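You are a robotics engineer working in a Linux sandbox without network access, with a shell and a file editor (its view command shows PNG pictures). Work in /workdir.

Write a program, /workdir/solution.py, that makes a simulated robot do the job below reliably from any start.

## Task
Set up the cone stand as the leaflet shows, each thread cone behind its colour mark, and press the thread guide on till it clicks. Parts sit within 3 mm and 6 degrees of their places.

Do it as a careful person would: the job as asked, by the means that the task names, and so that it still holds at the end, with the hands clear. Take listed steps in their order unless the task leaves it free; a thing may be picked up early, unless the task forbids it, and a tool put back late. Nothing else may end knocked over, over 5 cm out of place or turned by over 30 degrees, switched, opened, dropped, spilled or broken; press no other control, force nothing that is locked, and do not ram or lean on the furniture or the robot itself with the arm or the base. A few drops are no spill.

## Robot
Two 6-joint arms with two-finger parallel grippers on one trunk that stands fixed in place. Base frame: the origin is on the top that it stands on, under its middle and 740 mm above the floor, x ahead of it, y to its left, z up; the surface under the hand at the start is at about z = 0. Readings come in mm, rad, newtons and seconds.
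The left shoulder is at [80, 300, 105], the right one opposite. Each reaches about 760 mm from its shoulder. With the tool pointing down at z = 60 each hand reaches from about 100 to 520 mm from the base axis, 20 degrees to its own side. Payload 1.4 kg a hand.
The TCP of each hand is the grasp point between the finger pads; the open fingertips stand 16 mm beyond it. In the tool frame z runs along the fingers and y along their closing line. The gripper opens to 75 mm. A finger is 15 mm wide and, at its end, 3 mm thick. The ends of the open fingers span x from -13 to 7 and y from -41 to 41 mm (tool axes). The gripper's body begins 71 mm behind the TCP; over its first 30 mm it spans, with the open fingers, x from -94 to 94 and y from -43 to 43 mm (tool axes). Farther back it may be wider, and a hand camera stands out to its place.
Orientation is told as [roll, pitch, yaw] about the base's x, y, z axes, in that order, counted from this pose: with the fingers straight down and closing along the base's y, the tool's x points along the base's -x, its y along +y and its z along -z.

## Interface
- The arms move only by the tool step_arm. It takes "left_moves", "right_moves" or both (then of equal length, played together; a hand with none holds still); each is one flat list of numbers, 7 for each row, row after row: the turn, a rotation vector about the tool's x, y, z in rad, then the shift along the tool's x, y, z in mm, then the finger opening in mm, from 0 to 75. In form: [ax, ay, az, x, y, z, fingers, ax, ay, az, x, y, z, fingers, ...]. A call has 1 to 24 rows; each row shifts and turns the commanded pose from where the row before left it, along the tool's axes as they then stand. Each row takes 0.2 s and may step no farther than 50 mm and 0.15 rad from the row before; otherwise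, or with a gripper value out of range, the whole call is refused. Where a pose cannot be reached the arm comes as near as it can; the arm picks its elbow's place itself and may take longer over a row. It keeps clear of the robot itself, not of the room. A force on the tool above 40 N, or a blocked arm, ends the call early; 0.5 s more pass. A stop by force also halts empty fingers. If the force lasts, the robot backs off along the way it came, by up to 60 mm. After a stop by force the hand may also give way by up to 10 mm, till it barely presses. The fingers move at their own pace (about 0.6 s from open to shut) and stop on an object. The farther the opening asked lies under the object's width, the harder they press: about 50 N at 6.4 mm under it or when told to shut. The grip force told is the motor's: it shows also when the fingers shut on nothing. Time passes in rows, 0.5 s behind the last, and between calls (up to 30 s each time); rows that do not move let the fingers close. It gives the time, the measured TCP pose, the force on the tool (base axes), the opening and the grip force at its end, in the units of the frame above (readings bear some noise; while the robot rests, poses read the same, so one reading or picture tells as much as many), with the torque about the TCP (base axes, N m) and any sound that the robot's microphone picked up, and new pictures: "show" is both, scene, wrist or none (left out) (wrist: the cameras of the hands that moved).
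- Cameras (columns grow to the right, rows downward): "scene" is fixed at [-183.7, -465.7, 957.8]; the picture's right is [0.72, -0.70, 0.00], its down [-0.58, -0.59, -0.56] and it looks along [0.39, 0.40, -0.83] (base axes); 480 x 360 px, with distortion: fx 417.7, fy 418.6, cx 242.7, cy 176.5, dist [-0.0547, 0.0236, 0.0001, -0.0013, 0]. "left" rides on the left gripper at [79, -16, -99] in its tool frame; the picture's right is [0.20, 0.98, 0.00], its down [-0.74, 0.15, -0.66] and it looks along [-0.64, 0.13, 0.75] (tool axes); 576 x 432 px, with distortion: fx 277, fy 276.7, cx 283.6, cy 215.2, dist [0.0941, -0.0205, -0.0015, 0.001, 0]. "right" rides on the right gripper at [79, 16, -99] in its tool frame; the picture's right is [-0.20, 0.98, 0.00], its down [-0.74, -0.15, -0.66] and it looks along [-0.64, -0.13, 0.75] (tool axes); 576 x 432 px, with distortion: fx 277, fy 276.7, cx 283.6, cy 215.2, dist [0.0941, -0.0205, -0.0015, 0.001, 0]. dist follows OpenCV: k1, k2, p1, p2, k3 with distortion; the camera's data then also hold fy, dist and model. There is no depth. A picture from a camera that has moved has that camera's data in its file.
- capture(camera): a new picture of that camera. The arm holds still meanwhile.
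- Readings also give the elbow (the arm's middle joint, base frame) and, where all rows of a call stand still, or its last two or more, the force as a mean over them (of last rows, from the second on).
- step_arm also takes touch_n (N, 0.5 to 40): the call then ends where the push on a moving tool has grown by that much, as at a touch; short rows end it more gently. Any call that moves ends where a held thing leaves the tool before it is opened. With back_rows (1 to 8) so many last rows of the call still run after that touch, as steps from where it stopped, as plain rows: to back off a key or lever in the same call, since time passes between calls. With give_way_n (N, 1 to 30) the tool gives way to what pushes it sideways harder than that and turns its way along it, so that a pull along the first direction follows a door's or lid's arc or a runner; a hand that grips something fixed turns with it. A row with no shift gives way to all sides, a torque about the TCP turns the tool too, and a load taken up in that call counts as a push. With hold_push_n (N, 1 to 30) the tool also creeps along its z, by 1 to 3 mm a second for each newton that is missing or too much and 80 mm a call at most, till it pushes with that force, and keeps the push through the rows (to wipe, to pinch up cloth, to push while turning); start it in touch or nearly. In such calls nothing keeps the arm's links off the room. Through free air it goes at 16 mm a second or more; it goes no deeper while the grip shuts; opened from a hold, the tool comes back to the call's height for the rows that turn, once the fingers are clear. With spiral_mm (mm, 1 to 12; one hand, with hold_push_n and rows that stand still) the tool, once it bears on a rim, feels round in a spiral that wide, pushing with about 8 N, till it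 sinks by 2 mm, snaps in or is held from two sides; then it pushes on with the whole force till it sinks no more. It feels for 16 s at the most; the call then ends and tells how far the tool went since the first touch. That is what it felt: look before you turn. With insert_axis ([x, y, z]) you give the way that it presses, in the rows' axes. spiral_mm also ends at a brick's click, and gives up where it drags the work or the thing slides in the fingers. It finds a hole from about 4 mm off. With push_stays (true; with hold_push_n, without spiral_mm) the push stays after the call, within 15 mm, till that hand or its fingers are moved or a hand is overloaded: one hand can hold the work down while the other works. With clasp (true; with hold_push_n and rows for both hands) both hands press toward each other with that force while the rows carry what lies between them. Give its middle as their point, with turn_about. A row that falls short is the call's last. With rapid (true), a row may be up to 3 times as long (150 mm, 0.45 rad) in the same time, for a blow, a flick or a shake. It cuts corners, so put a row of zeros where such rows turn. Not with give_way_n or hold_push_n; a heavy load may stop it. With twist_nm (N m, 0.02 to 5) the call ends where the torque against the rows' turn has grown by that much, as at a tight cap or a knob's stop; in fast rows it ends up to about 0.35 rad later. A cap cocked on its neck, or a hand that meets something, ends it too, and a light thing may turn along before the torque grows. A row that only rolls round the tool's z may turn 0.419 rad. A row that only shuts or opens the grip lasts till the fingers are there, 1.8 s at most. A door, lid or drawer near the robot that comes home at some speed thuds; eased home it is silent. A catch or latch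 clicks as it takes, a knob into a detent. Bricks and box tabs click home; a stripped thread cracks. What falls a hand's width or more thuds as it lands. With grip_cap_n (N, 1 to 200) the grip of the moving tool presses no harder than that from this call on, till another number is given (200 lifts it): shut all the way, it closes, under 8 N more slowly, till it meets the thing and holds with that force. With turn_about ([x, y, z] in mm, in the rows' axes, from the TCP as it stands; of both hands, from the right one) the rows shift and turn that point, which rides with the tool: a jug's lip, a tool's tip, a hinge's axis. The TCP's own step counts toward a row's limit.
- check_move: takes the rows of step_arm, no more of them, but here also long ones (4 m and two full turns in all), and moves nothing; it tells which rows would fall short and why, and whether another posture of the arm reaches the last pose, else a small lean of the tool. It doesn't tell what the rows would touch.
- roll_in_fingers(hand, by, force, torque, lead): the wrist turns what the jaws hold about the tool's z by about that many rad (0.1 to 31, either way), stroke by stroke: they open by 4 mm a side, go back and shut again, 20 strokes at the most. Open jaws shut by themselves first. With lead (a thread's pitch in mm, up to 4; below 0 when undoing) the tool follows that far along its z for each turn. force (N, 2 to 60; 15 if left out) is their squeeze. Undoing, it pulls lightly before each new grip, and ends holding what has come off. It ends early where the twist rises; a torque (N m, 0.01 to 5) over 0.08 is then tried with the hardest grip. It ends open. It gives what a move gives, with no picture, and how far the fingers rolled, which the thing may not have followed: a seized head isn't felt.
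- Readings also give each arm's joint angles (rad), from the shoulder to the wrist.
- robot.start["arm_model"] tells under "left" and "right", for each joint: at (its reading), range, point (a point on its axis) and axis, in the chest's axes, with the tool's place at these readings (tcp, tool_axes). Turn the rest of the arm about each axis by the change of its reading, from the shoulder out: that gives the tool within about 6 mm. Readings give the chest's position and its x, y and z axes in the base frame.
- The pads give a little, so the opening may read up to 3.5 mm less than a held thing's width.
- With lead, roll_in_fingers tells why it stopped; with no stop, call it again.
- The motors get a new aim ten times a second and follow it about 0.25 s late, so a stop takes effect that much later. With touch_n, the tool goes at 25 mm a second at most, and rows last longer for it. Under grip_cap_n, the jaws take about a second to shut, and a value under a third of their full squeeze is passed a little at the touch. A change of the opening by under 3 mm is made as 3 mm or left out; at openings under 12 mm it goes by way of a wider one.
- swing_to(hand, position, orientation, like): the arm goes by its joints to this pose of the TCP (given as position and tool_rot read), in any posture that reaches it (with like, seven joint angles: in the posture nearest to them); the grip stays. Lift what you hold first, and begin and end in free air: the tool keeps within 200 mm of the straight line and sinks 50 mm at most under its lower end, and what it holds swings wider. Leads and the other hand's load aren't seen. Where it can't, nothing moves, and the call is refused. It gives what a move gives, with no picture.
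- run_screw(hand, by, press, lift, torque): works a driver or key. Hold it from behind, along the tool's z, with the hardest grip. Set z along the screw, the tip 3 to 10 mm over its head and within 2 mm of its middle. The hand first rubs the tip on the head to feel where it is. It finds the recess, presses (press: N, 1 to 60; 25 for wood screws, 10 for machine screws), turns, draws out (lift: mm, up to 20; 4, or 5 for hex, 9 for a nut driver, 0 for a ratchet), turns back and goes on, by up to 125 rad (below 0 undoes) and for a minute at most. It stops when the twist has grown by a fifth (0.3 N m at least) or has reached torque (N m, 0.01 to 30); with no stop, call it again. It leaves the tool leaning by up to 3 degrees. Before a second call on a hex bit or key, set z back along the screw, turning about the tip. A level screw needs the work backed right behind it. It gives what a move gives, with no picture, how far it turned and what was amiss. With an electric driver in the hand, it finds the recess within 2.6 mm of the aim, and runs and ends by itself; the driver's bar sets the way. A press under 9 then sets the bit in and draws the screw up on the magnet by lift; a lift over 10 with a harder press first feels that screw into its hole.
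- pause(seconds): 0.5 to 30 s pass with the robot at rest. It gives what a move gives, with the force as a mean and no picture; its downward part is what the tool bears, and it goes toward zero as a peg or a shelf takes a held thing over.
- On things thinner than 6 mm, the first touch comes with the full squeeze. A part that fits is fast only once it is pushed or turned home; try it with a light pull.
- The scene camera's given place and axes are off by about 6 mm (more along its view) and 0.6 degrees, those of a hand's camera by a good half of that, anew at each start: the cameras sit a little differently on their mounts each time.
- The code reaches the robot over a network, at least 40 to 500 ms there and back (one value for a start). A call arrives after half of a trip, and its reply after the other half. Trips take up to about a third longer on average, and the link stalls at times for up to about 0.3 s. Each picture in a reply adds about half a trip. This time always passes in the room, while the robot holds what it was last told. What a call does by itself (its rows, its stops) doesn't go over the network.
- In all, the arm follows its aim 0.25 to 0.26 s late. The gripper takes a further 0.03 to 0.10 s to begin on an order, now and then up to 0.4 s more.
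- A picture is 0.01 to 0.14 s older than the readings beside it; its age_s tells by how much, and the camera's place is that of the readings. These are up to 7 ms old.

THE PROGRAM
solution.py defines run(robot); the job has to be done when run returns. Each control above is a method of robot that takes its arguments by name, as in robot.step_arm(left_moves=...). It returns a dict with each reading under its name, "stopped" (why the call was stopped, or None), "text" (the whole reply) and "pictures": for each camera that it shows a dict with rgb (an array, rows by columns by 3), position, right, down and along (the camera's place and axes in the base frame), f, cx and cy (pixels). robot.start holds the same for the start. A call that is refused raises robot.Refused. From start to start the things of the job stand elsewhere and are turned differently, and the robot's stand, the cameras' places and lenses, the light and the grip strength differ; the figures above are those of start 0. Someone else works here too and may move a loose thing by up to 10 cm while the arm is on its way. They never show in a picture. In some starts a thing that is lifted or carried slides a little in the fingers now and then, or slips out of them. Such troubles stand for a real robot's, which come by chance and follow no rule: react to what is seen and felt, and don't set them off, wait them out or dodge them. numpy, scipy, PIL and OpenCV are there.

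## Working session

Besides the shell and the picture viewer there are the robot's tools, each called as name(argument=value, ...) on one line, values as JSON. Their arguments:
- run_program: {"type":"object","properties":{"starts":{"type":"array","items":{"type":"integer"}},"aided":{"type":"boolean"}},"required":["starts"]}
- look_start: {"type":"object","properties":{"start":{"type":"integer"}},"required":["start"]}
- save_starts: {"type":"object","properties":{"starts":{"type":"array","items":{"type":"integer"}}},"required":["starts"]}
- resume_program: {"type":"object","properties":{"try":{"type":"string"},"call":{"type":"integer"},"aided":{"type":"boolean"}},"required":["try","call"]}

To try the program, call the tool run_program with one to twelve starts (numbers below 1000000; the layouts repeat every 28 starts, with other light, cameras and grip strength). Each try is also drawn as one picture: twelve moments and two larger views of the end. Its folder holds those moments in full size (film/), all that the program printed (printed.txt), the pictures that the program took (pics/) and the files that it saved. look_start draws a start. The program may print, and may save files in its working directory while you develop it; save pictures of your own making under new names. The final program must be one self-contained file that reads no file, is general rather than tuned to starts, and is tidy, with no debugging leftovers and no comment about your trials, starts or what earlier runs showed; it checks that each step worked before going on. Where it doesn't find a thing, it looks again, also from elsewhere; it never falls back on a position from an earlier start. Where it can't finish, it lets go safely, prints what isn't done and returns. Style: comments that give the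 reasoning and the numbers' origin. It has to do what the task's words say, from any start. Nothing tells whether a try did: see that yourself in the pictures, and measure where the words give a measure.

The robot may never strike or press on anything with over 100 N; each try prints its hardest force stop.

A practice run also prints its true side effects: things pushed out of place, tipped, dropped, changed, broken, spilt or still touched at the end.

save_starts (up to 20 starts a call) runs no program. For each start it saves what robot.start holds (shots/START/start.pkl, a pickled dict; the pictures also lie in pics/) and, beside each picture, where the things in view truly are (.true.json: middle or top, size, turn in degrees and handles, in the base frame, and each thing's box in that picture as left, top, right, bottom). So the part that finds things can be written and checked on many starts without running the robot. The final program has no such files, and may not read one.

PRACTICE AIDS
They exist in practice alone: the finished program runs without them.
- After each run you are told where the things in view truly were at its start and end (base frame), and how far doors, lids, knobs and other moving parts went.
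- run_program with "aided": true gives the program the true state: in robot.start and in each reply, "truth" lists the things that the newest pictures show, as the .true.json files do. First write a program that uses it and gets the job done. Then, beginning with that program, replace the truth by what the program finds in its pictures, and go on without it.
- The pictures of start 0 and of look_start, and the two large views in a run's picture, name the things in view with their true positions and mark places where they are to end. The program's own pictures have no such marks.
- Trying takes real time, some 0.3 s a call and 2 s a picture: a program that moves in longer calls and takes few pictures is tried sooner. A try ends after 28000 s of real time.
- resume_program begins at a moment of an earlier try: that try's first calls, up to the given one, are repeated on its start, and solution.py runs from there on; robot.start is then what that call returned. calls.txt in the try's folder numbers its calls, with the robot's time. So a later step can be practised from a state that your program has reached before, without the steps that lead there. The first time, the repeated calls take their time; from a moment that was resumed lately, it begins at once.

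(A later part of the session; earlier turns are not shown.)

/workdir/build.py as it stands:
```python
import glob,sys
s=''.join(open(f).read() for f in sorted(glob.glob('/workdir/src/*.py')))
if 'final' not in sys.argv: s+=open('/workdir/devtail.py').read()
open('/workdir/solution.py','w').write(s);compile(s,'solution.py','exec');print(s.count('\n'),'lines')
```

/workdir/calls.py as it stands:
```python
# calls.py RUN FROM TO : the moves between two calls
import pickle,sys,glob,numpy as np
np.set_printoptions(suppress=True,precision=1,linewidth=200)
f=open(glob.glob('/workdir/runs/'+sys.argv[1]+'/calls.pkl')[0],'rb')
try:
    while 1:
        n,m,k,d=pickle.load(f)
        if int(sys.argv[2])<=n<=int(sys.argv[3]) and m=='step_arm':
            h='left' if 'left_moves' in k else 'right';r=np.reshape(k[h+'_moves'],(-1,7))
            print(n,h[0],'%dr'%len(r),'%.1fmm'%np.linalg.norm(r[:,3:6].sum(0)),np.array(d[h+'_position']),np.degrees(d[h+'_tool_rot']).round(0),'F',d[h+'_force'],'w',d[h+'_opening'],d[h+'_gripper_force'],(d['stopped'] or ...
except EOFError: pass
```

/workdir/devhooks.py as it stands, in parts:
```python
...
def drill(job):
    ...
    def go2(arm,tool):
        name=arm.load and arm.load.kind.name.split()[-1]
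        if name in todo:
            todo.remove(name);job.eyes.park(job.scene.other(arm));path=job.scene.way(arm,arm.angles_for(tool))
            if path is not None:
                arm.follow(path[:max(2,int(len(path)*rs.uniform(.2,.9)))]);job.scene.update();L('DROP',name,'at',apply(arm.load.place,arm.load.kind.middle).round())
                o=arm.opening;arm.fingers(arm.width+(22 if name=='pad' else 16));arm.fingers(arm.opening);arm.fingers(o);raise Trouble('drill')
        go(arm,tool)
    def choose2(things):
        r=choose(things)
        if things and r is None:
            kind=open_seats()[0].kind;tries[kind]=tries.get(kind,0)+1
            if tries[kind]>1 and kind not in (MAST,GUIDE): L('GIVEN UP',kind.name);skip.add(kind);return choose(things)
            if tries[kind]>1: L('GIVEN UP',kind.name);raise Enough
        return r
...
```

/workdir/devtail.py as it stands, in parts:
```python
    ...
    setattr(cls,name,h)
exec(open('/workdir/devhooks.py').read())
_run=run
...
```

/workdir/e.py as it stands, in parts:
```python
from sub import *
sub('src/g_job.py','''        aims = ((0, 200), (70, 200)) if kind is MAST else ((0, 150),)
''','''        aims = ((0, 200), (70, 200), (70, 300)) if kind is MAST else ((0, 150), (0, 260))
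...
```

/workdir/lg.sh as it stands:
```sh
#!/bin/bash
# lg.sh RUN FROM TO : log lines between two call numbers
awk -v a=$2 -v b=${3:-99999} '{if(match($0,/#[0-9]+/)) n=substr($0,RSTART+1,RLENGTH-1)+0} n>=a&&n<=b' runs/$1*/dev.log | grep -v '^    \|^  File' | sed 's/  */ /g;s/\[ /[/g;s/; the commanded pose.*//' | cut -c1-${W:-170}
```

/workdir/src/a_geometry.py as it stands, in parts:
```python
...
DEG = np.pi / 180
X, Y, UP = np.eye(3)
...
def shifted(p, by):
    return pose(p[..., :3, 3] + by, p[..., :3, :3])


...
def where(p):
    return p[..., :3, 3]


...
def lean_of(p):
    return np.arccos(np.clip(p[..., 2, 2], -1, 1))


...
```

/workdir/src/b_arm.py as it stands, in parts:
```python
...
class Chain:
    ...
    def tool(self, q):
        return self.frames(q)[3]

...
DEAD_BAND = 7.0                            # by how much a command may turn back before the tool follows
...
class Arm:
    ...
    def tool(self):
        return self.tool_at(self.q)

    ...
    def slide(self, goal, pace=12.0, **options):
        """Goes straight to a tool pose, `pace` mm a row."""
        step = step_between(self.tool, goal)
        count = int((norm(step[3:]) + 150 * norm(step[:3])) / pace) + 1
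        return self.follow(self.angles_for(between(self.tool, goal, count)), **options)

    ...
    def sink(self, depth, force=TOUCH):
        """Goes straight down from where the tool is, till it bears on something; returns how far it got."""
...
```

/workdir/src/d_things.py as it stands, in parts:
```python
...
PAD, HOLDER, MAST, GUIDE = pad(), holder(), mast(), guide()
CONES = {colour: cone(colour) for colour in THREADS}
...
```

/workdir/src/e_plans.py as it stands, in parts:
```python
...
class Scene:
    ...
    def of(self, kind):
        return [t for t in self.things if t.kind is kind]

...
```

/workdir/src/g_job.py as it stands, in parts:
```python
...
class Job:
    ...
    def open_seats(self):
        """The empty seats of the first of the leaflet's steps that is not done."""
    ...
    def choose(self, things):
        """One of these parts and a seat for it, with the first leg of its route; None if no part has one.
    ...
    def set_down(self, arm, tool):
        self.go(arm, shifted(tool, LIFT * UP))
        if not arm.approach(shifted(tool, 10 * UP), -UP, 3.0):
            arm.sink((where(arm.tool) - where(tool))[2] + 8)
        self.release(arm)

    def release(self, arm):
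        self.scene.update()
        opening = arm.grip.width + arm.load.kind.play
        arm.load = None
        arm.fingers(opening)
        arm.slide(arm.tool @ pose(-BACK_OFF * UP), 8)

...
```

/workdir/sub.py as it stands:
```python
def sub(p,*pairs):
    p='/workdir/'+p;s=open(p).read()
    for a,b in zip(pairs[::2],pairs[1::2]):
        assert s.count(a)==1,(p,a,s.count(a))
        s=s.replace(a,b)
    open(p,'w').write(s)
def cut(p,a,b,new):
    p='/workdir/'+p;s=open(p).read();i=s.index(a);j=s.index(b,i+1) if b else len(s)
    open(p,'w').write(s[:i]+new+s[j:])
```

run_program(starts=[168,170,171,172,173,174,175,177,178,179,180,181])

```text
start 168: the program ran to its end; ended at 1404 s after 633 calls; force stops 0; side effects: none; picture: runs/027_start168/film.png
truly, at the start (base frame, mm): cone stand base middle [183.0, -70.0, 42.0], turned -91.0 degrees; flat mast middle [319.0, 193.0, 106.0], turned -91.0 degrees; felt pad middle [168.0, 347.0, 19.0], turned -91.0 degrees; cone holder middle [243.0, 270.0, 29.0], turned -91.0 degrees; felt pad middle [167.0, 271.0, 19.0], turned -91.0 degrees; cone holder middle [273.0, 202.0, 29.0], turned -118.0 degrees; green thread cone middle [225.0, -463.0, 61.0], turned -70.0 degrees; felt pad middle [167.0, 195.0, 19.0], turned -91.0 degrees; cone holder middle [369.0, 348.0, 26.0], turned -47.0 degrees; red thread cone middle [315.0, -430.0, 61.0], turned -70.0 degrees; felt pad middle [244.0, 346.0, 19.0], turned -91.0 degrees; cone holder middle [367.0, 283.0, 26.0], turned -97.0 degrees; blue thread cone middle [192.0, -373.0, 61.0], turned -70.0 degrees; thread guide middle [285.0, -15.0, 22.0], turned 83.0 degrees; pad and holder board middle [243.0, 270.0, 17.0], turned -91.0 degrees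; thread cone board middle [254.0, -402.0, 12.0], turned -70.0 degrees
truly, at the end (base frame, mm): cone stand base middle [183.0, -70.0, 42.0], turned -91.0 degrees; flat mast middle [183.0, -70.0, 110.0], turned -91.0 degrees; felt pad middle [186.0, 61.0, 16.0], turned 132.0 degrees; yellow thread cone middle [186.0, 63.0, 73.0], turned 20.0 degrees; felt pad middle [183.0, -16.0, 16.0], turned 149.0 degrees; green thread cone middle [185.0, -16.0, 73.0], turned 37.0 degrees; felt pad middle [181.0, -202.0, 16.0], turned -150.0 degrees; red thread cone middle [183.0, -124.0, 73.0], turned -7.0 degrees; felt pad middle [182.0, -124.0, 16.0], turned 148.0 degrees; blue thread cone middle [181.0, -201.0, 73.0], turned 12.0 degrees; thread guide middle [183.0, -70.0, 204.0], turned 90.0 degrees; thread cone board middle [254.0, -402.0, 12.0], turned -70.0 degrees; pad and holder board middle [243.0, 270.0, 17.0], turned -91.0 degrees; folded teal t-shirt middle [206.0, 726.0, 30.0], turned -89.0 degrees; folded teal t-shirt middle [212.0, 731.0, 10.0], turned -91.0 degrees
Done.

start 170: the program ran to its end; ended at 1187 s after 600 calls; force stops 0; side effects: none; picture: runs/027_start170/film.png
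truly, at the start (base frame, mm): cone stand base middle [295.0, -176.0, 42.0], turned -87.0 degrees; flat mast middle [421.0, 87.0, 106.0], turned -93.0 degrees; felt pad middle [277.0, 246.0, 19.0], turned -93.0 degrees; cone holder middle [349.0, 166.0, 29.0], turned -93.0 degrees; yellow thread cone middle [392.0, -438.0, 61.0], turned -98.0 degrees; felt pad middle [273.0, 170.0, 19.0], turned -93.0 degrees; cone holder middle [381.0, 109.0, 29.0], turned -66.0 degrees; green thread cone middle [284.0, -520.0, 61.0], turned -98.0 degrees; felt pad middle [269.0, 94.0, 19.0], turned -93.0 degrees; cone holder middle [476.0, 282.0, 26.0], turned 105.0 degrees; red thread cone middle [379.0, -533.0, 61.0], turned -98.0 degrees; felt pad middle [353.0, 242.0, 19.0], turned -93.0 degrees; cone holder middle [452.0, 154.0, 29.0], turned 147.0 degrees; blue thread cone middle [297.0, -425.0, 61.0], turned -98.0 degrees; thread guide middle [429.0, -129.0, 22.0], turned -88.0 degrees; pad and holder board middle [349.0, 166.0, 17.0], turned -93.0 degrees
truly, at the end (base frame, mm): cone stand base middle [295.0, -176.0, 42.0], turned -87.0 degrees; flat mast middle [295.0, -176.0, 110.0], turned -87.0 degrees; felt pad middle [293.0, -122.0, 16.0], turned -147.0 degrees; yellow thread cone middle [288.0, -43.0, 73.0], turned -26.0 degrees; felt pad middle [297.0, -230.0, 16.0], turned -118.0 degrees; green thread cone middle [293.0, -121.0, 73.0], turned -20.0 degrees; felt pad middle [301.0, -307.0, 16.0], turned -177.0 degrees; red thread cone middle [298.0, -231.0, 73.0], turned -47.0 degrees; felt pad middle [289.0, -44.0, 16.0], turned -134.0 degrees; blue thread cone middle [303.0, -307.0, 73.0], turned -62.0 degrees; thread guide middle [295.0, -176.0, 204.0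], turned -88.0 degrees; thread cone board middle [338.0, -479.0, 12.0], turned -98.0 degrees; folded teal t-shirt middle [306.0, 626.0, 30.0], turned -89.0 degrees; folded teal t-shirt middle [312.0, 631.0, 10.0], turned -91.0 degrees; pad and holder board middle [349.0, 167.0, 17.0], turned -93.0 degrees; guide rest middle [427.0, -130.0, 14.0], turned -88.0 degrees
Done.

start 171: the program ran to its end; ended at 1514 s after 633 calls; force stops 0; side effects: none; picture: runs/027_start171/film.png
truly, at the start (base frame, mm): cone stand base middle [285.0, -120.0, 42.0], turned -85.0 degrees; flat mast middle [412.0, 147.0, 106.0], turned -90.0 degrees; felt pad middle [261.0, 300.0, 19.0], turned -90.0 degrees; cone holder middle [334.0, 201.0, 29.0], turned 92.0 degrees; yellow thread cone middle [431.0, -419.0, 61.0], turned -102.0 degrees; felt pad middle [261.0, 224.0, 19.0], turned -90.0 degrees; cone holder middle [336.0, 148.0, 29.0], turned -90.0 degrees; green thread cone middle [316.0, -492.0, 61.0], turned -102.0 degrees; felt pad middle [260.0, 148.0, 19.0], turned -90.0 degrees; cone holder middle [441.0, 328.0, 29.0], turned 139.0 degrees; red thread cone middle [410.0, -512.0, 61.0], turned -102.0 degrees; felt pad middle [337.0, 300.0, 19.0], turned -90.0 degrees; cone holder middle [436.0, 187.0, 29.0], turned 169.0 degrees; blue thread cone middle [337.0, -398.0, 61.0], turned -102.0 degrees; thread guide middle [410.0, -69.0, 22.0], turned -88.0 degrees; thread cone board middle [373.0, -455.0, 12.0], turned -102.0 degrees
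truly, at the end (base frame, mm): cone stand base middle [285.0, -120.0, 42.0], turned -85.0 degrees; flat mast middle [285.0, -120.0, 110.0], turned -85.0 degrees; felt pad middle [290.0, -174.0, 16.0], turned 169.0 degrees; yellow thread cone middle [275.0, 11.0, 73.0], turned -33.0 degrees; felt pad middle [297.0, -251.0, 16.0], turned -159.0 degrees; green thread cone middle [282.0, -66.0, 73.0], turned -15.0 degrees; felt pad middle [281.0, -66.0, 16.0], turned -100.0 degrees; red thread cone middle [291.0, -174.0, 73.0], turned -37.0 degrees; felt pad middle [273.0, 11.0, 16.0], turned -146.0 degrees; blue thread cone middle [299.0, -251.0, 73.0], turned -73.0 degrees; thread guide middle [285.0, -120.0, 204.0], turned -85.0 degrees; thread cone board middle [373.0, -455.0, 12.0], turned -102.0 degrees; folded teal t-shirt middle [306.0, 676.0, 30.0], turned -89.0 degrees; folded teal t-shirt middle [312.0, 681.0, 10.0], turned -91.0 degrees; pad and holder board middle [337.0, 224.0, 17.0], turned -90.0 degrees
Done.

start 172: the simulator could not run this start; take another

start 173: the program ran to its end; ended at 1248 s after 609 calls; force stops 0; side effects: none; picture: runs/027_start173/film.png
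truly, at the start (base frame, mm): cone stand base middle [287.0, -84.0, 42.0], turned -94.0 degrees; flat mast middle [425.0, 149.0, 106.0], turned -90.0 degrees; felt pad middle [273.0, 301.0, 19.0], turned -90.0 degrees; cone holder middle [349.0, 225.0, 29.0], turned -90.0 degrees; yellow thread cone middle [409.0, -386.0, 61.0], turned -114.0 degrees; felt pad middle [273.0, 225.0, 19.0], turned -90.0 degrees; cone holder middle [349.0, 149.0, 29.0], turned -90.0 degrees; green thread cone middle [283.0, -435.0, 61.0], turned -114.0 degrees; felt pad middle [273.0, 149.0, 19.0], turned -90.0 degrees; cone holder middle [458.0, 352.0, 25.0], turned -96.0 degrees; red thread cone middle [370.0, -474.0, 61.0], turned -114.0 degrees; felt pad middle [349.0, 301.0, 19.0], turned -90.0 degrees; cone holder middle [403.0, 195.0, 29.0], turned 87.0 degrees; blue thread cone middle [321.0, -347.0, 61.0], turned -114.0 degrees; thread guide middle [403.0, -81.0, 22.0], turned -82.0 degrees; pad and holder board middle [349.0, 225.0, 17.0], turned -90.0 degrees
truly, at the end (base frame, mm): cone stand base middle [287.0, -84.0, 42.0], turned -94.0 degrees; flat mast middle [287.0, -84.0, 110.0], turned -94.0 degrees; yellow thread cone middle [297.0, 48.0, 73.0], turned -47.0 degrees; green thread cone middle [291.0, -29.0, 73.0], turned -23.0 degrees; red thread cone middle [283.0, -137.0, 73.0], turned -39.0 degrees; felt pad middle [296.0, 48.0, 16.0], turned -114.0 degrees; blue thread cone middle [278.0, -216.0, 73.0], turned -76.0 degrees; thread guide middle [287.0, -84.0, 204.0], turned -95.0 degrees; thread cone board middle [346.0, -411.0, 12.0], turned -114.0 degrees; folded teal t-shirt middle [306.0, 676.0, 30.0], turned -89.0 degrees; pad and holder board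 middle [349.0, 226.0, 17.0], turned -90.0 degrees
Done.

start 174: the program ran to its end; ended at 1551 s after 627 calls; force stops 0; side effects: none; picture: runs/027_start174/film.png
truly, at the start (base frame, mm): cone stand base middle [242.0, -161.0, 42.0], turned -90.0 degrees; flat mast middle [368.0, 139.0, 106.0], turned -81.0 degrees; felt pad middle [193.0, 263.0, 19.0], turned -81.0 degrees; cone holder middle [280.0, 201.0, 29.0], turned -81.0 degrees; yellow thread cone middle [371.0, -481.0, 61.0], turned 173.0 degrees; felt pad middle [205.0, 188.0, 19.0], turned -81.0 degrees; cone holder middle [293.0, 126.0, 29.0], turned -81.0 degrees; green thread cone middle [236.0, -528.0, 61.0], turned -100.0 degrees; felt pad middle [218.0, 114.0, 19.0], turned -81.0 degrees; cone holder middle [421.0, 294.0, 21.0], turned -101.0 degrees; red thread cone middle [330.0, -545.0, 61.0], turned -100.0 degrees; felt pad middle [268.0, 276.0, 19.0], turned -81.0 degrees; cone holder middle [355.0, 214.0, 29.0], turned -81.0 degrees; blue thread cone middle [253.0, -433.0, 61.0], turned -100.0 degrees; thread guide middle [339.0, -189.0, 10.0], turned 92.0 degrees; guide rest middle [388.0, -191.0, 14.0], turned -97.0 degrees
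truly, at the end (base frame, mm): cone stand base middle [242.0, -161.0, 42.0], turned -90.0 degrees; flat mast middle [242.0, -161.0, 110.0], turned -90.0 degrees; felt pad middle [242.0, -293.0, 16.0], turned 180.0 degrees; yellow thread cone middle [243.0, -30.0, 73.0], turned -95.0 degrees; felt pad middle [242.0, -215.0, 16.0], turned -135.0 degrees; green thread cone middle [243.0, -108.0, 73.0], turned -1.0 degrees; felt pad middle [242.0, -106.0, 16.0], turned -90.0 degrees; red thread cone middle [244.0, -215.0, 73.0], turned -35.0 degrees; felt pad middle [242.0, -29.0, 16.0], turned -120.0 degrees; blue thread cone middle [242.0, -294.0, 73.0], turned -78.0 degrees; thread guide middle [242.0, -161.0, 204.0], turned -90.0 degrees; thread cone board middle [291.0, -489.0, 12.0], turned -100.0 degrees; pad and holder board middle [281.0, 201.0, 17.0], turned -80.0 degrees; guide rest middle [388.0, -191.0, 14.0], turned -97.0 degrees
Done.

start 175: the program ran to its end; ended at 1357 s after 617 calls; force stops 0; side effects: none; picture: runs/027_start175/film.png
truly, at the start (base frame, mm): cone stand base middle [287.0, -188.0, 42.0], turned -96.0 degrees; flat mast middle [406.0, 50.0, 106.0], turned -91.0 degrees; felt pad middle [257.0, 204.0, 19.0], turned -91.0 degrees; cone holder middle [332.0, 127.0, 29.0], turned -91.0 degrees; yellow thread cone middle [391.0, -518.0, 61.0], turned -103.0 degrees; felt pad middle [256.0, 128.0, 19.0], turned -91.0 degrees; cone holder middle [330.0, 51.0, 29.0], turned -91.0 degrees; green thread cone middle [277.0, -591.0, 61.0], turned -103.0 degrees; felt pad middle [254.0, 52.0, 19.0], turned -91.0 degrees; cone holder middle [462.0, 223.0, 25.0], turned -64.0 degrees; red thread cone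 middle [370.0, -612.0, 61.0], turned -103.0 degrees; felt pad middle [333.0, 203.0, 19.0], turned -91.0 degrees; cone holder middle [385.0, 98.0, 29.0], turned -164.0 degrees; blue thread cone middle [298.0, -497.0, 61.0], turned -103.0 degrees; thread guide middle [434.0, -195.0, 20.0], turned -113.0 degrees; guide rest middle [420.0, -250.0, 14.0], turned -99.0 degrees
truly, at the end (base frame, mm): cone stand base middle [287.0, -188.0, 42.0], turned -96.0 degrees; flat mast middle [287.0, -188.0, 110.0], turned -96.0 degrees; felt pad middle [292.0, -134.0, 16.0], turned -111.0 degrees; yellow thread cone middle [302.0, -56.0, 73.0], turned -36.0 degrees; felt pad middle [281.0, -241.0, 16.0], turned -126.0 degrees; green thread cone middle [294.0, -134.0, 73.0], turned -6.0 degrees; felt pad middle [273.0, -319.0, 16.0], turned -171.0 degrees; red thread cone middle [283.0, -241.0, 73.0], turned -51.0 degrees; felt pad middle [300.0, -56.0, 16.0], turned -126.0 degrees; blue thread cone middle [275.0, -319.0, 73.0], turned -63.0 degrees; thread guide middle [287.0, -188.0, 204.0], turned -97.0 degrees; folded teal t-shirt middle [306.0, 576.0, 30.0], turned -89.0 degrees; folded teal t-shirt middle [312.0, 581.0, 10.0], turned -91.0 degrees; thread cone board middle [334.0, -554.0, 12.0], turned -103.0 degrees; guide rest middle [420.0, -250.0, 14.0], turned -99.0 degrees; pad and holder board middle [331.0, 127.0, 17.0], turned -91.0 degrees
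Done.

start 177: the program ran to its end; ended at 1415 s after 667 calls; force stops 0; side effects: none; picture: runs/027_start177/film.png
truly, at the start (base frame, mm): cone stand base middle [286.0, -127.0, 42.0], turned -91.0 degrees; flat mast middle [425.0, 99.0, 106.0], turned -90.0 degrees; felt pad middle [273.0, 251.0, 19.0], turned -90.0 degrees; cone holder middle [349.0, 175.0, 29.0], turned -90.0 degrees; yellow thread cone middle [413.0, -418.0, 61.0], turned -109.0 degrees; felt pad middle [273.0, 175.0, 19.0], turned -90.0 degrees; cone holder middle [375.0, 70.0, 29.0], turned -77.0 degrees; green thread cone middle [291.0, -476.0, 61.0], turned -109.0 degrees; felt pad middle [273.0, 99.0, 19.0], turned -90.0 degrees; cone holder middle [438.0, 316.0, 16.0], turned -175.0 degrees; red thread cone middle [381.0, -508.0, 61.0], turned -109.0 degrees; felt pad middle [349.0, 251.0, 19.0], turned -90.0 degrees; cone holder middle [425.0, 175.0, 29.0], turned -90.0 degrees; blue thread cone middle [323.0, -386.0, 61.0], turned -109.0 degrees; thread guide middle [434.0, -110.0, 22.0], turned -93.0 degrees; thread cone board middle [352.0, -447.0, 12.0], turned -109.0 degrees
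truly, at the end (base frame, mm): cone stand base middle [285.0, -127.0, 42.0], turned -91.0 degrees; flat mast middle [285.0, -128.0, 110.0], turned -91.0 degrees; felt pad middle [286.0, -73.0, 16.0], turned -135.0 degrees; yellow thread cone middle [289.0, 6.0, 73.0], turned -28.0 degrees; green thread cone middle [288.0, -72.0, 73.0], turned -25.0 degrees; felt pad middle [283.0, -259.0, 16.0], turned -148.0 degrees; red thread cone middle [286.0, -182.0, 73.0], turned -43.0 degrees; felt pad middle [288.0, 5.0, 16.0], turned -136.0 degrees; blue thread cone middle [284.0, -260.0, 73.0], turned -103.0 degrees; thread guide middle [285.0, -128.0, 204.0], turned -91.0 degrees; thread cone board middle [352.0, -447.0, 12.0], turned -109.0 degrees; folded teal t-shirt middle [306.0, 626.0, 30.0], turned -89.0 degrees; folded teal t-shirt middle [312.0, 631.0, 10.0], turned -91.0 degrees; pad and holder board middle [349.0, 174.0, 17.0], turned -90.0 degrees
Done.

start 178: the program ran to its end; ended at 1255 s after 606 calls; force stops 0; side effects: none; picture: runs/027_start178/film.png
truly, at the start (base frame, mm): cone stand base middle [307.0, -148.0, 42.0], turned 85.0 degrees; flat mast middle [421.0, 111.0, 106.0], turned -84.0 degrees; felt pad middle [254.0, 247.0, 19.0], turned -84.0 degrees; cone holder middle [337.0, 179.0, 29.0], turned -84.0 degrees; yellow thread cone middle [403.0, -455.0, 61.0], turned -81.0 degrees; felt pad middle [262.0, 171.0, 19.0], turned -84.0 degrees; cone holder middle [345.0, 103.0, 29.0], turned -84.0 degrees; green thread cone middle [323.0, -565.0, 61.0], turned -81.0 degrees; felt pad middle [270.0, 95.0, 19.0], turned -84.0 degrees; cone holder middle [458.0, 272.0, 25.0], turned -15.0 degrees; red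 thread cone middle [418.0, -550.0, 61.0], turned -81.0 degrees; felt pad middle [329.0, 255.0, 19.0], turned -84.0 degrees; cone holder middle [465.0, 179.0, 25.0], turned 59.0 degrees; blue thread cone middle [308.0, -470.0, 61.0], turned -81.0 degrees; thread guide middle [434.0, -176.0, 22.0], turned 90.0 degrees; pad and holder board middle [337.0, 179.0, 17.0], turned -84.0 degrees
truly, at the end (base frame, mm): cone stand base middle [307.0, -148.0, 42.0], turned 85.0 degrees; flat mast middle [307.0, -148.0, 110.0], turned -95.0 degrees; felt pad middle [294.0, -279.0, 16.0], turned -170.0 degrees; yellow thread cone middle [295.0, -279.0, 73.0], turned -50.0 degrees; felt pad middle [302.0, -202.0, 16.0], turned -126.0 degrees; green thread cone middle [303.0, -201.0, 73.0], turned -19.0 degrees; felt pad middle [311.0, -94.0, 16.0], turned -109.0 degrees; red thread cone middle [312.0, -94.0, 73.0], turned -2.0 degrees; felt pad middle [320.0, -16.0, 16.0], turned -113.0 degrees; blue thread cone middle [321.0, -17.0, 73.0], turned 13.0 degrees; thread guide middle [307.0, -148.0, 204.0], turned 83.0 degrees; thread cone board middle [363.0, -510.0, 12.0], turned -81.0 degrees; folded teal t-shirt middle [306.0, 626.0, 30.0], turned -89.0 degrees; folded teal t-shirt middle [312.0, 631.0, 10.0], turned -91.0 degrees; pad and holder board middle [337.0, 179.0, 17.0], turned -84.0 degrees; guide rest middle [414.0, -150.0, 14.0], turned -90.0 degrees
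Done.

start 179: the program ran to its end; ended at 1261 s after 619 calls; force stops 0; side effects: none; picture: runs/027_start179/film.png
truly, at the start (base frame, mm): cone stand base middle [243.0, -169.0, 42.0], turned -87.0 degrees; flat mast middle [365.0, 105.0, 106.0], turned -86.0 degrees; cone holder middle [285.0, 176.0, 29.0], turned -86.0 degrees; yellow thread cone middle [359.0, -440.0, 61.0], turned -96.0 degrees; felt pad middle [209.0, 171.0, 19.0], turned -86.0 degrees; cone holder middle [312.0, 52.0, 26.0], turned -89.0 degrees; felt pad middle [214.0, 95.0, 19.0], turned -86.0 degrees; cone holder middle [413.0, 158.0, 25.0], turned 40.0 degrees; red thread cone middle [349.0, -535.0, 61.0], turned -96.0 degrees; cone holder middle [347.0, 157.0, 29.0], turned -68.0 degrees; blue thread cone middle [264.0, -429.0, 61.0], turned -96.0 degrees; thread guide middle [326.0, -141.0, 10.0], turned 91.0 degrees; guide rest middle [379.0, -165.0, 14.0], turned -91.0 degrees; pad and holder board middle [285.0, 176.0, 17.0], turned -86.0 degrees; cone stand leaflet middle [576.0, -184.0, 133.0], turned -87.0 degrees; thread cone board middle [306.0, -482.0, 12.0], turned -96.0 degrees
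truly, at the end (base frame, mm): cone stand base middle [243.0, -169.0, 42.0], turned -87.0 degrees; flat mast middle [243.0, -169.0, 110.0], turned -87.0 degrees; yellow thread cone middle [237.0, -38.0, 73.0], turned -24.0 degrees; felt pad middle [246.0, -223.0, 16.0], turned -132.0 degrees; green thread cone middle [241.0, -115.0, 73.0], turned 0.0 degrees; felt pad middle [240.0, -115.0, 16.0], turned -115.0 degrees; red thread cone middle [248.0, -222.0, 73.0], turned -42.0 degrees; felt pad middle [236.0, -37.0, 16.0], turned -113.0 degrees; blue thread cone middle [252.0, -300.0, 73.0], turned -63.0 degrees; thread guide middle [243.0, -169.0, 204.0], turned -87.0 degrees; thread cone board middle [306.0, -482.0, 12.0], turned -96.0 degrees; pad and holder board middle [284.0, 176.0, 17.0], turned -86.0 degrees; guide rest middle [379.0, -165.0, 14.0], turned -91.0 degrees
Done.

start 180: the program ran to its end; ended at 1385 s after 622 calls; force stops 1, the hardest at 40 N; side effects: none; picture: runs/027_start180/film.png
truly, at the start (base frame, mm): cone stand base middle [309.0, -200.0, 42.0], turned -91.0 degrees; flat mast middle [425.0, 49.0, 106.0], turned -90.0 degrees; felt pad middle [273.0, 201.0, 19.0], turned -90.0 degrees; cone holder middle [349.0, 125.0, 29.0], turned -90.0 degrees; yellow thread cone middle [401.0, -464.0, 61.0], turned -81.0 degrees; felt pad middle [273.0, 125.0, 19.0], turned -90.0 degrees; cone holder middle [366.0, 2.0, 26.0], turned -56.0 degrees; felt pad middle [273.0, 49.0, 19.0], turned -90.0 degrees; cone holder middle [575.0, 141.0, 21.0], turned 129.0 degrees; red thread cone middle [416.0, -559.0, 61.0], turned -81.0 degrees; felt pad middle [349.0, 201.0, 19.0], turned -90.0 degrees; cone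 holder middle [444.0, -3.0, 25.0], turned -33.0 degrees; blue thread cone middle [306.0, -479.0, 61.0], turned -81.0 degrees; thread guide middle [413.0, -207.0, 22.0], turned -91.0 degrees; guide rest middle [413.0, -207.0, 14.0], turned -91.0 degrees; pad and holder board middle [349.0, 125.0, 17.0], turned -90.0 degrees
truly, at the end (base frame, mm): cone stand base middle [309.0, -200.0, 42.0], turned -91.0 degrees; flat mast middle [309.0, -200.0, 110.0], turned -91.0 degrees; felt pad middle [310.0, -146.0, 16.0], turned -136.0 degrees; yellow thread cone middle [309.0, -67.0, 73.0], turned -16.0 degrees; felt pad middle [308.0, -331.0, 16.0], turned -133.0 degrees; green thread cone middle [310.0, -146.0, 73.0], turned -9.0 degrees; felt pad middle [308.0, -254.0, 16.0], turned -136.0 degrees; red thread cone middle [310.0, -252.0, 73.0], turned -33.0 degrees; felt pad middle [310.0, -68.0, 16.0], turned -135.0 degrees; blue thread cone middle [309.0, -332.0, 73.0], turned -49.0 degrees; thread guide middle [309.0, -200.0, 204.0], turned -91.0 degrees; thread cone board middle [361.0, -519.0, 12.0], turned -81.0 degrees; guide rest middle [411.0, -208.0, 14.0], turned -91.0 degrees; pad and holder board middle [348.0, 125.0, 17.0], turned -90.0 degrees
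Done.

start 181: the program ran to its end; ended at 1410 s after 605 calls; force stops 0; side effects: none; picture: runs/027_start181/film.png
truly, at the start (base frame, mm): cone stand base middle [230.0, -203.0, 42.0], turned -94.0 degrees; flat mast middle [374.0, 60.0, 106.0], turned -88.0 degrees; felt pad middle [216.0, 206.0, 19.0], turned -88.0 degrees; cone holder middle [422.0, 69.0, 26.0], turned 11.0 degrees; yellow thread cone middle [327.0, -473.0, 61.0], turned -100.0 degrees; felt pad middle [219.0, 130.0, 19.0], turned -88.0 degrees; cone holder middle [326.0, 40.0, 29.0], turned -171.0 degrees; green thread cone middle [217.0, -552.0, 61.0], turned -100.0 degrees; felt pad middle [222.0, 55.0, 19.0], turned -88.0 degrees; cone holder middle [368.0, 212.0, 29.0], turned -88.0 degrees; red thread cone middle [311.0, -568.0, 61.0], turned -100.0 degrees; felt pad middle [292.0, 209.0, 19.0], turned -88.0 degrees; cone holder middle [419.0, 136.0, 26.0], turned 168.0 degrees; blue thread cone middle [233.0, -457.0, 61.0], turned -100.0 degrees; thread guide middle [380.0, -169.0, 22.0], turned -87.0 degrees; cone stand leaflet middle [552.0, -217.0, 133.0], turned -88.0 degrees
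truly, at the end (base frame, mm): cone stand base middle [230.0, -203.0, 42.0], turned -94.0 degrees; flat mast middle [229.0, -203.0, 110.0], turned -94.0 degrees; felt pad middle [221.0, -334.0, 16.0], turned 162.0 degrees; yellow thread cone middle [240.0, -72.0, 73.0], turned -7.0 degrees; felt pad middle [226.0, -257.0, 16.0], turned -94.0 degrees; green thread cone middle [234.0, -150.0, 73.0], turned 5.0 degrees; felt pad middle [233.0, -149.0, 16.0], turned -98.0 degrees; red thread cone middle [228.0, -256.0, 73.0], turned -52.0 degrees; felt pad middle [239.0, -71.0, 16.0], turned -124.0 degrees; blue thread cone middle [221.0, -336.0, 73.0], turned -92.0 degrees; thread guide middle [229.0, -203.0, 204.0], turned -95.0 degrees; thread cone board middle [272.0, -513.0, 12.0], turned -100.0 degrees; folded teal t-shirt middle [256.0, 576.0, 30.0], turned -89.0 degrees; folded teal t-shirt middle [262.0, 581.0, 10.0], turned -91.0 degrees; pad and holder board middle [294.0, 134.0, 17.0], turned -88.0 degrees; guide rest middle [380.0, -169.0, 14.0], turned -87.0 degrees
Done.
```

```bash
cd /workdir && cp -r src bak/src8 && for d in runs/027_start*; do echo "== $d"; grep '^!!\|^real\|limit\|GONE\|NOT\|Error\|NO ROUTE\|thud\|watcher False\|above 40\|force' $d/dev.log 2>/dev/null | cut -c1-150 | grep -v 'Done\.$' | head -12; done
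```

```text
== runs/027_start168
  watcher False 0.7s
  watcher False 0.6s
!! #444 Setback: the red thread cone slid in the fingers
  watcher False 0.5s
real 1814 s cpu 89 s calls 633
== runs/027_start170
real 1570 s cpu 80 s calls 600
== runs/027_start171
real 1848 s cpu 86 s calls 633
== runs/027_start173
  NOT ENTERED
real 1677 s cpu 89 s calls 609
== runs/027_start174
real 1887 s cpu 89 s calls 627
== runs/027_start175
real 1720 s cpu 86 s calls 617
== runs/027_start177
!! #517 Setback: the blue thread cone slid in the fingers
real 1836 s cpu 101 s calls 667
== runs/027_start178
real 1658 s cpu 84 s calls 606
== runs/027_start179
real 1673 s cpu 94 s calls 619
== runs/027_start180
  #562 r 3r [169.  -59.9  19.6] F [0.7, 0.2, -0.2] w 16.0 0.0  stopped in row 1 (right hand): the force on the tool passed its limit at 40 N (the read
real 1752 s cpu 95 s calls 622
== runs/027_start181
  watcher False 0.8s
real 1817 s cpu 85 s calls 605
```

```bash
cd /workdir && W=170 ./lg.sh 027_start168 425 480; echo; W=170 ./lg.sh 027_start177 500 550; echo; W=200 ./lg.sh 027_start180 525 590; python3 calls.py 027_start180 552 566 | cut -c1-190; echo; grep -B8 -A8 "NOT ENTERED" runs/027_start173/dev.log | sed 's/  */ /g;s/\[ /[/g' | cut -c1-170
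```

```text
 see #426 v2 base d[-0.2 -0.6 0.4] 0.1deg s0.94 n284 | cone d[1.1 -0.2 0.3] 0.4deg s0.92 n132 rel [-54.4 1.2 20. ] [-0.3 -0.1] 
== #426 954s red thread cone [314. -431. 7.] -> [54. 0. 20.] right cost 0.0 tilt 18 0.1s
 see #432 v1 cone d[-0.9 -0.7 0.4] 0.1deg s1.00 n100 at [312.7 -431.6 7.6] 
 appr #436 short 0.0 miss [-0.6 0.3 0. ] [-0. -0.1 0.1] F [1.0, 0.4, -0.3]
 grip #437 44.5 37.8
 grip #438 44.5 37.1
 see #440 v1 cone d[-4. 2. -17.8] 0.7deg s0.97 n114 at [306.5 -428.5 17.7] SLIPFIT
 sink #442 9.4 of 22.6 F [-2.4, 2.0, 0.4]
!! #444 Setback: the red thread cone slid in the fingers
stock #466 5 views 1s missing []
== #466 1066s red thread cone [306. -430. 7.] -> [54. 0. 20.] right cost 0.1 tilt 18 0.1s
 see #469 v1 cone d[0.4 1.3 0.8] 0.2deg s1.00 n101 at [306.6 -428.4 7.6] 
 appr #473 short 0.0 miss [-0.1 0.8 -1.2] [0.2 0.4 0. ] F [-2.5, 1.0, -1.4]
 grip #474 44.5 36.1
 grip #475 44.5 36.0
 see #477 v1 cone d[0.3 -0.2 0.7] 0.6deg s0.85 n93 at [304.6 -427. 36.3] 
 watcher True 0.6s

 see #500 v2 base d[-0.1 0.2 0. ] 0.0deg s0.92 n470 | cone d[1. -0. -0.2] 0.3deg s0.94 n155 rel [54.1 1.2 19.9] [0.1 -0.2] 
== #500 1082s blue thread cone [303. -389. 7.] -> [132. 0. 20.] right cost 0.0 tilt 18 0.1s
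 see #505 v1 cone d[-1.6 -0. 0.1] 0.1deg s1.00 n100 at [301.2 -389.2 7.5] 
 appr #509 short 0.0 miss [1.2 0.1 0.4] [-0.2 -0. -0.1] F [0.0, -0.1, 0.2]
 grip #510 44.6 33.4
 grip #511 44.6 33.4
 see #513 v1 cone d[-1.3 1.8 -15. ] 0.7deg s0.95 n111 at [297. -385.9 22.2] SLIPFIT
 sink #515 13.9 of 27.0 F [-0.4, 0.6, 1.3]
!! #517 Setback: the blue thread cone slid in the fingers
stock #537 5 views 1s missing []
== #537 1177s blue thread cone [297. -387. 8.] -> [132. 0. 20.] right cost 0.1 tilt 18 0.1s
 see #540 v1 cone d[-0.8 1.6 -0.2] 0.4deg s0.99 n99 at [296.6 -384.9 7.8] 
 appr #544 short 0.0 miss [-0.1 0. 1.3] [0.2 0.2 0.2] F [0.6, 0.3, -0.4]
 grip #545 43.9 33.1
 grip #546 43.9 32.9
 see #548 v1 cone d[-1.2 0.7 0.4] 0.2deg s0.71 n80 at [293.2 -383.7 34.4] 
 watcher True 0.2s

 see #527 v3 base d[-0.5 0.8 0.1] 0.1deg s0.89 n744 | mast d[-0.1 0. 1. ] 0.3deg s0.83 n135 rel [0.7 0.9 53.3] [0.2 0.1] 
 appr #530 short 0.0 miss [0.1 0.3 -0.7] [-0.1 -0.1 -0.1] F [-1.1, -0.1, -0.4]
 sink #531 15.6 of 16.3 F [-0.3, 1.4, 0.5]
 see #533 v2 base d[0.3 -0.6 0. ] 0.2deg s0.92 n547 | mast d[0.3 -0.3 0. ] 0.4deg s0.86 n82 rel [0.6 0. 26.7] [-0.3 -0.1] 
 sink #534 15.5 of 17.7 F [-0.1, -0.2, 2.3]
 see #538 v2 base d[-0.3 0.6 0.3] 0.1deg s0.93 n540 | mast d[-0.4 0.2 -0.3] 0.4deg s0.88 n145 rel [0.4 -0.2 11.4] [0.1 0.2] 
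== #538 1201s thread guide [409. -210. 8.] -> [0. 0. 190.] right cost 3.6 tilt 9 RELAY [168. -64. 31.] 5.7s
 see #545 v1 guide d[-1.3 -0.3 -0.9] 1.0deg s0.86 n61 at [408. -210.8 7.2] 
 appr #549 short 0.0 miss [0.1 0.7 -0.5] [-0.1 -0. -0.1] F [-0.2, 0.2, 0.3]
 grip #550 4.0 50.3
 grip #551 4.0 50.1
 see #553 v1 guide d[0.7 0.5 1.5] 2.9deg s0.83 n57 at [405.3 -211.7 37.3] 
 appr #558 short 0.0 miss [0.3 -0.2 0.2] [0. -0. -0.] F [-0.1, 0.3, 0.8]
 sink #561 12.8 of 18.2 F [-2.4, -0.1, 16.0]
 #562 r 3r [169. -59.9 19.6] F [0.7, 0.2, -0.2] w 16.0 0.0 stopped in row 1 (right hand): the force on the tool passed its limit at 40 N (the readings are from after the
 set down #563 [169. -65. 29.]
 see #564 v1 guide d[-2.2 -2.9 2.9] 4.6deg s0.76 n63 at [170. -90.5 0.1] 
== #564 1272s thread guide [170. -90. 0.] -> [0. 0. 190.] right cost 0.5 tilt 26 0.1s
 see #567 v1 guide d[-0.2 0.4 0.7] 1.2deg s0.80 n64 at [169.8 -90.1 0.7] 
 appr #571 short 0.0 miss [0.2 0.9 0.4] [0. -0. 0.1] F [0.1, -1.1, -1.3]
 grip #572 4.0 50.2
 grip #573 4.0 49.6
 see #575 v1 guide d[-0. 0.9 0.5] 1.4deg s0.83 n64 at [168.8 -91. 38.6] 
 watcher True 0.2s
 see #581 v2 base d[-0.2 -1. -0.5] 0.3deg s0.88 n227 | guide d[0. 0. 0.1] 1.1deg s0.81 n109 rel [-3.7 0.7 232. ] [1.1 -0.4] 
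 appr #583 short 0.0 miss [0.3 0.5 -1.4] [-0.6 0.1 -0.2] F [1.2, -0.9, 2.0]
 see #585 v2 base d[-0.3 0.3 0.3] 0.1deg s0.87 n238 | guide d[-0.1 -0.2 0.4] 0.6deg s0.82 n99 rel [0.8 -0.5 219.1] [0.2 0.2] 
 appr #587 short 0.0 miss [-0.1 -0.2 0.1] [-0.1 -0.1 0.1] F [0.0, -0.6, 0.3]
 sink #588 17.6 of 17.1 F [1.2, 1.0, 2.1]
 see #590 v2 base d[-0.3 -0.6 0.8] 0.3deg s0.88 n249 | guide d[-0.5 -0.8 1.3] 1.2deg s0.76 n94 rel [0.3 -0.4 193.6] [-0.9 1. ] 
552 r 7r 33.7mm [ 410.  -181.2   64.8] [-8. -1. 88.] F [0.5, -0.3, -1.0] w 4.0 50.3  
554 r 24r 303.7mm [340.6 -40.  339.6] [-48. -40. 109.] F [2.7, 0.5, 0.9] w 4.0 50.0  
555 r 24r 304.3mm [169.  -57.2  69. ] [-8. -3. 89.] F [1.7, 2.3, -0.2] w 4.0 50.3  
556 r 6r 17.2mm [168.4 -62.6  50.5] [-8. -2. 89.] F [-0.4, -0.3, 0.0] w 4.0 49.7  
557 r 3r 8.0mm [168.8 -60.1  44. ] [-8. -2. 89.] F [0.6, -0.8, -0.3] w 4.0 49.7  
558 r 2r 4.5mm [168.3 -60.3  39.4] [-8. -2. 89.] F [-0.1, 0.3, 0.8] w 4.0 49.6  
559 r 5r 18.2mm [169.  -59.4  28.9] [-8. -2. 90.] F [0.6, 1.3, 6.3] w 4.0 50.2  
560 r 2r 7.7mm [169.6 -58.1  26.9] [-9. -3. 90.] F [-1.7, -0.2, 11.0] w 4.0 50.0  
561 r 2r 5.7mm [169.1 -57.9  26.6] [-9. -3. 90.] F [-2.4, -0.1, 16.0] w 4.0 50.1  
562 r 3r 0.0mm [169.  -59.9  19.6] [-9. -2. 90.] F [0.7, 0.2, -0.2] w 16.0 0.0 stopped in row 1 (right hand): the force on the tool passed  
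563 r 7r 55.0mm [160.  -60.8  70.3] [-9. -2. 90.] F [-0.2, 0.4, -0.4] w 16.0 0.1  
565 r 3r 0.0mm [160.  -60.7  70.2] [-9. -2. 90.] F [1.6, 0.1, -1.3] w 16.0 0.0  
566 r 17r 22.1mm [146.1 -73.3  83.2] [-21. -14.  94.] F [0.4, 2.8, 1.6] w 16.0 0.1  

 see #149 v1 pad d[0.2 0.9 1.6] 1.0deg s1.00 n42 at [275.3 298. 39.7] 
 watcher True 0.4s
 see #155 v2 base d[-2. -1.1 -0.6] 0.2deg s0.93 n421 | pad d[-0.6 1.2 1.3] 0.5deg s0.93 n57 rel [-56.6 2.1 112.3] [0.4 -0.3] 
 appr #158 short 0.0 miss [-0.4 -0.4 -1.7] [0. -0. 0.2] F [0.5, 0.0, 0.2]
 see #160 v2 base d[-0.3 0.4 0.2] 0.0deg s0.93 n394 | pad d[-0.2 -0. 0. ] 0.3deg s0.81 n58 rel [-52.5 -0.7 94.7] [-0.1 0.3] 
 appr #165 short 0.0 miss [-0.6 0.4 -2.1] [-0.1 0. -0.1] F [0.4, -0.5, 0.5]
 sink #166 1.8 of 14.9 F [1.9, -1.6, 7.1]
 see #168 v2 base d[1.3 0.5 -0.3] 0.1deg s0.93 n378 | pad d[0.1 0.1 0.1] 0.9deg s0.82 n62 rel [-52.8 -2. 83.1] [-0.4 -1.4] 
 NOT ENTERED
 see #171 v2 base d[0. -0.2 0.1] 0.0deg s0.92 n399 | pad d[-0. 0.3 0.2] 0.3deg s0.81 n55 rel [-53.4 -0.9 97.6] [0.2 -1. ] 
 see #174 v2 base d[0.2 0.4 -0. ] 0.1deg s0.93 n404 | pad d[-0.4 0.4 0.4] 0.4deg s0.84 n57 rel [-53.1 -1.8 108.5] [0.6 0.3] 
 appr #177 short 0.0 miss [0.2 0.6 -0.8] [0.2 -0. 0. ] F [1.7, -1.2, -0.1]
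 watcher True 0.5s
 see #181 v3 base d[-0.4 -0.4 0.4] 0.1deg s0.95 n721 | pad d[0.1 -0.2 -0.1] 0.3deg s0.81 n72 rel [-54. 0.4 95.3] [-0.3 0.5] 
 appr #186 short 0.0 miss [-0.3 -0.5 -1.3] [0.3 0.2 0.1] F [-0.2, -1.8, 0.5]
 sink #187 14.0 of 15.7 F [1.5, -1.6, 1.5]
 see #189 v2 base d[-0.3 0.1 -0.2] 0.1deg s0.95 n485 | pad d[0. -0.1 -0.1] 0.1deg s0.70 n54 rel [-53.3 0.5 71.6] [-0.1 0. ] 
```

```bash
cd /workdir && python3 - <<'E'
exec(open('sub.py').read())
sub('src/g_job.py','''            arm.sink((where(arm.tool) - where(tool))[2] + 8)
        self.release(arm)
''','''            arm.sink((where(arm.tool) - where(tool))[2] + 8)
        arm.slide(shifted(arm.tool, DEAD_BAND / 2 * UP))      # eases the push, or the hand would jump as it lets go
        self.release(arm)
''')
sub('devhooks.py','''        r=choose(things)
        if things and r is None:
''','''        kinds={s.kind for s in open_seats()};whole=any(t.kind is GUIDE for t in things) and len(things)==len([t for t in job.scene.things if isinstance(t.kind,Part) and t.seat is None])
        if HOLDER in kinds and 'holder' in plan.get('drop',[]) and 'holder' not in todo and HOLDER not in tries:
            odd=[t for t in job.scene.of(HOLDER) if t.seat is None and (lean_of(t.place)>45*DEG or t is job.eyes.__dict__.get('odd'))]
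            if odd: job.eyes.odd=odd[0];things=[t for t in things if t is odd[0]]
        r=choose(things)
        if whole and r is None:
''','rs.uniform(.2,.9)','rs.uniform(.3,.9)')
E
cat > drill1.py <<'E'
import json,time
far="GUIDE.grips=[g for g in GUIDE.grips if g.cost==2.5]\n"
blind="""pw=job.post_watcher
job.post_watcher=lambda arm,seat,*a:False if seat.kind.name.split()[-1] in %r else pw(arm,seat,*a)
for k in CONES.values(): k.grips=[g for g in k.grips if abs(np.arctan2(-g.tool[2,0],-g.tool[2,2])/DEG-48)<1 or g.cost]
"""
flat="HOLDER.grips=[g for g in HOLDER.grips if np.arctan2(-g.tool[2,0],-g.tool[2,2])/DEG>39]\n"
plans=[dict(drop=['holder','mast'])]*6+[dict(drop=['holder','cone','mast'],spindles=[1,2])]*2+[dict(code=far+blind%(('cone',),),spindles=[0,1,2]),dict(code=blind%(('cone','holder','guide','pad'),)+flat,spindles=[1,2]),dict(drop=['holder','cone','guide']),dict(code=far+blind%(('mast',),),drop=['holder'])]
for p in plans: compile(p.get('code',''),'x','exec')
json.dump(dict(draw=1,most=14,secs=3000,drill=dict(id=int(time.time()),plans=plans)),open('devcfg.json','w'))
E
python3 drill1.py && python3 build.py
```

```text
2097 lines
```

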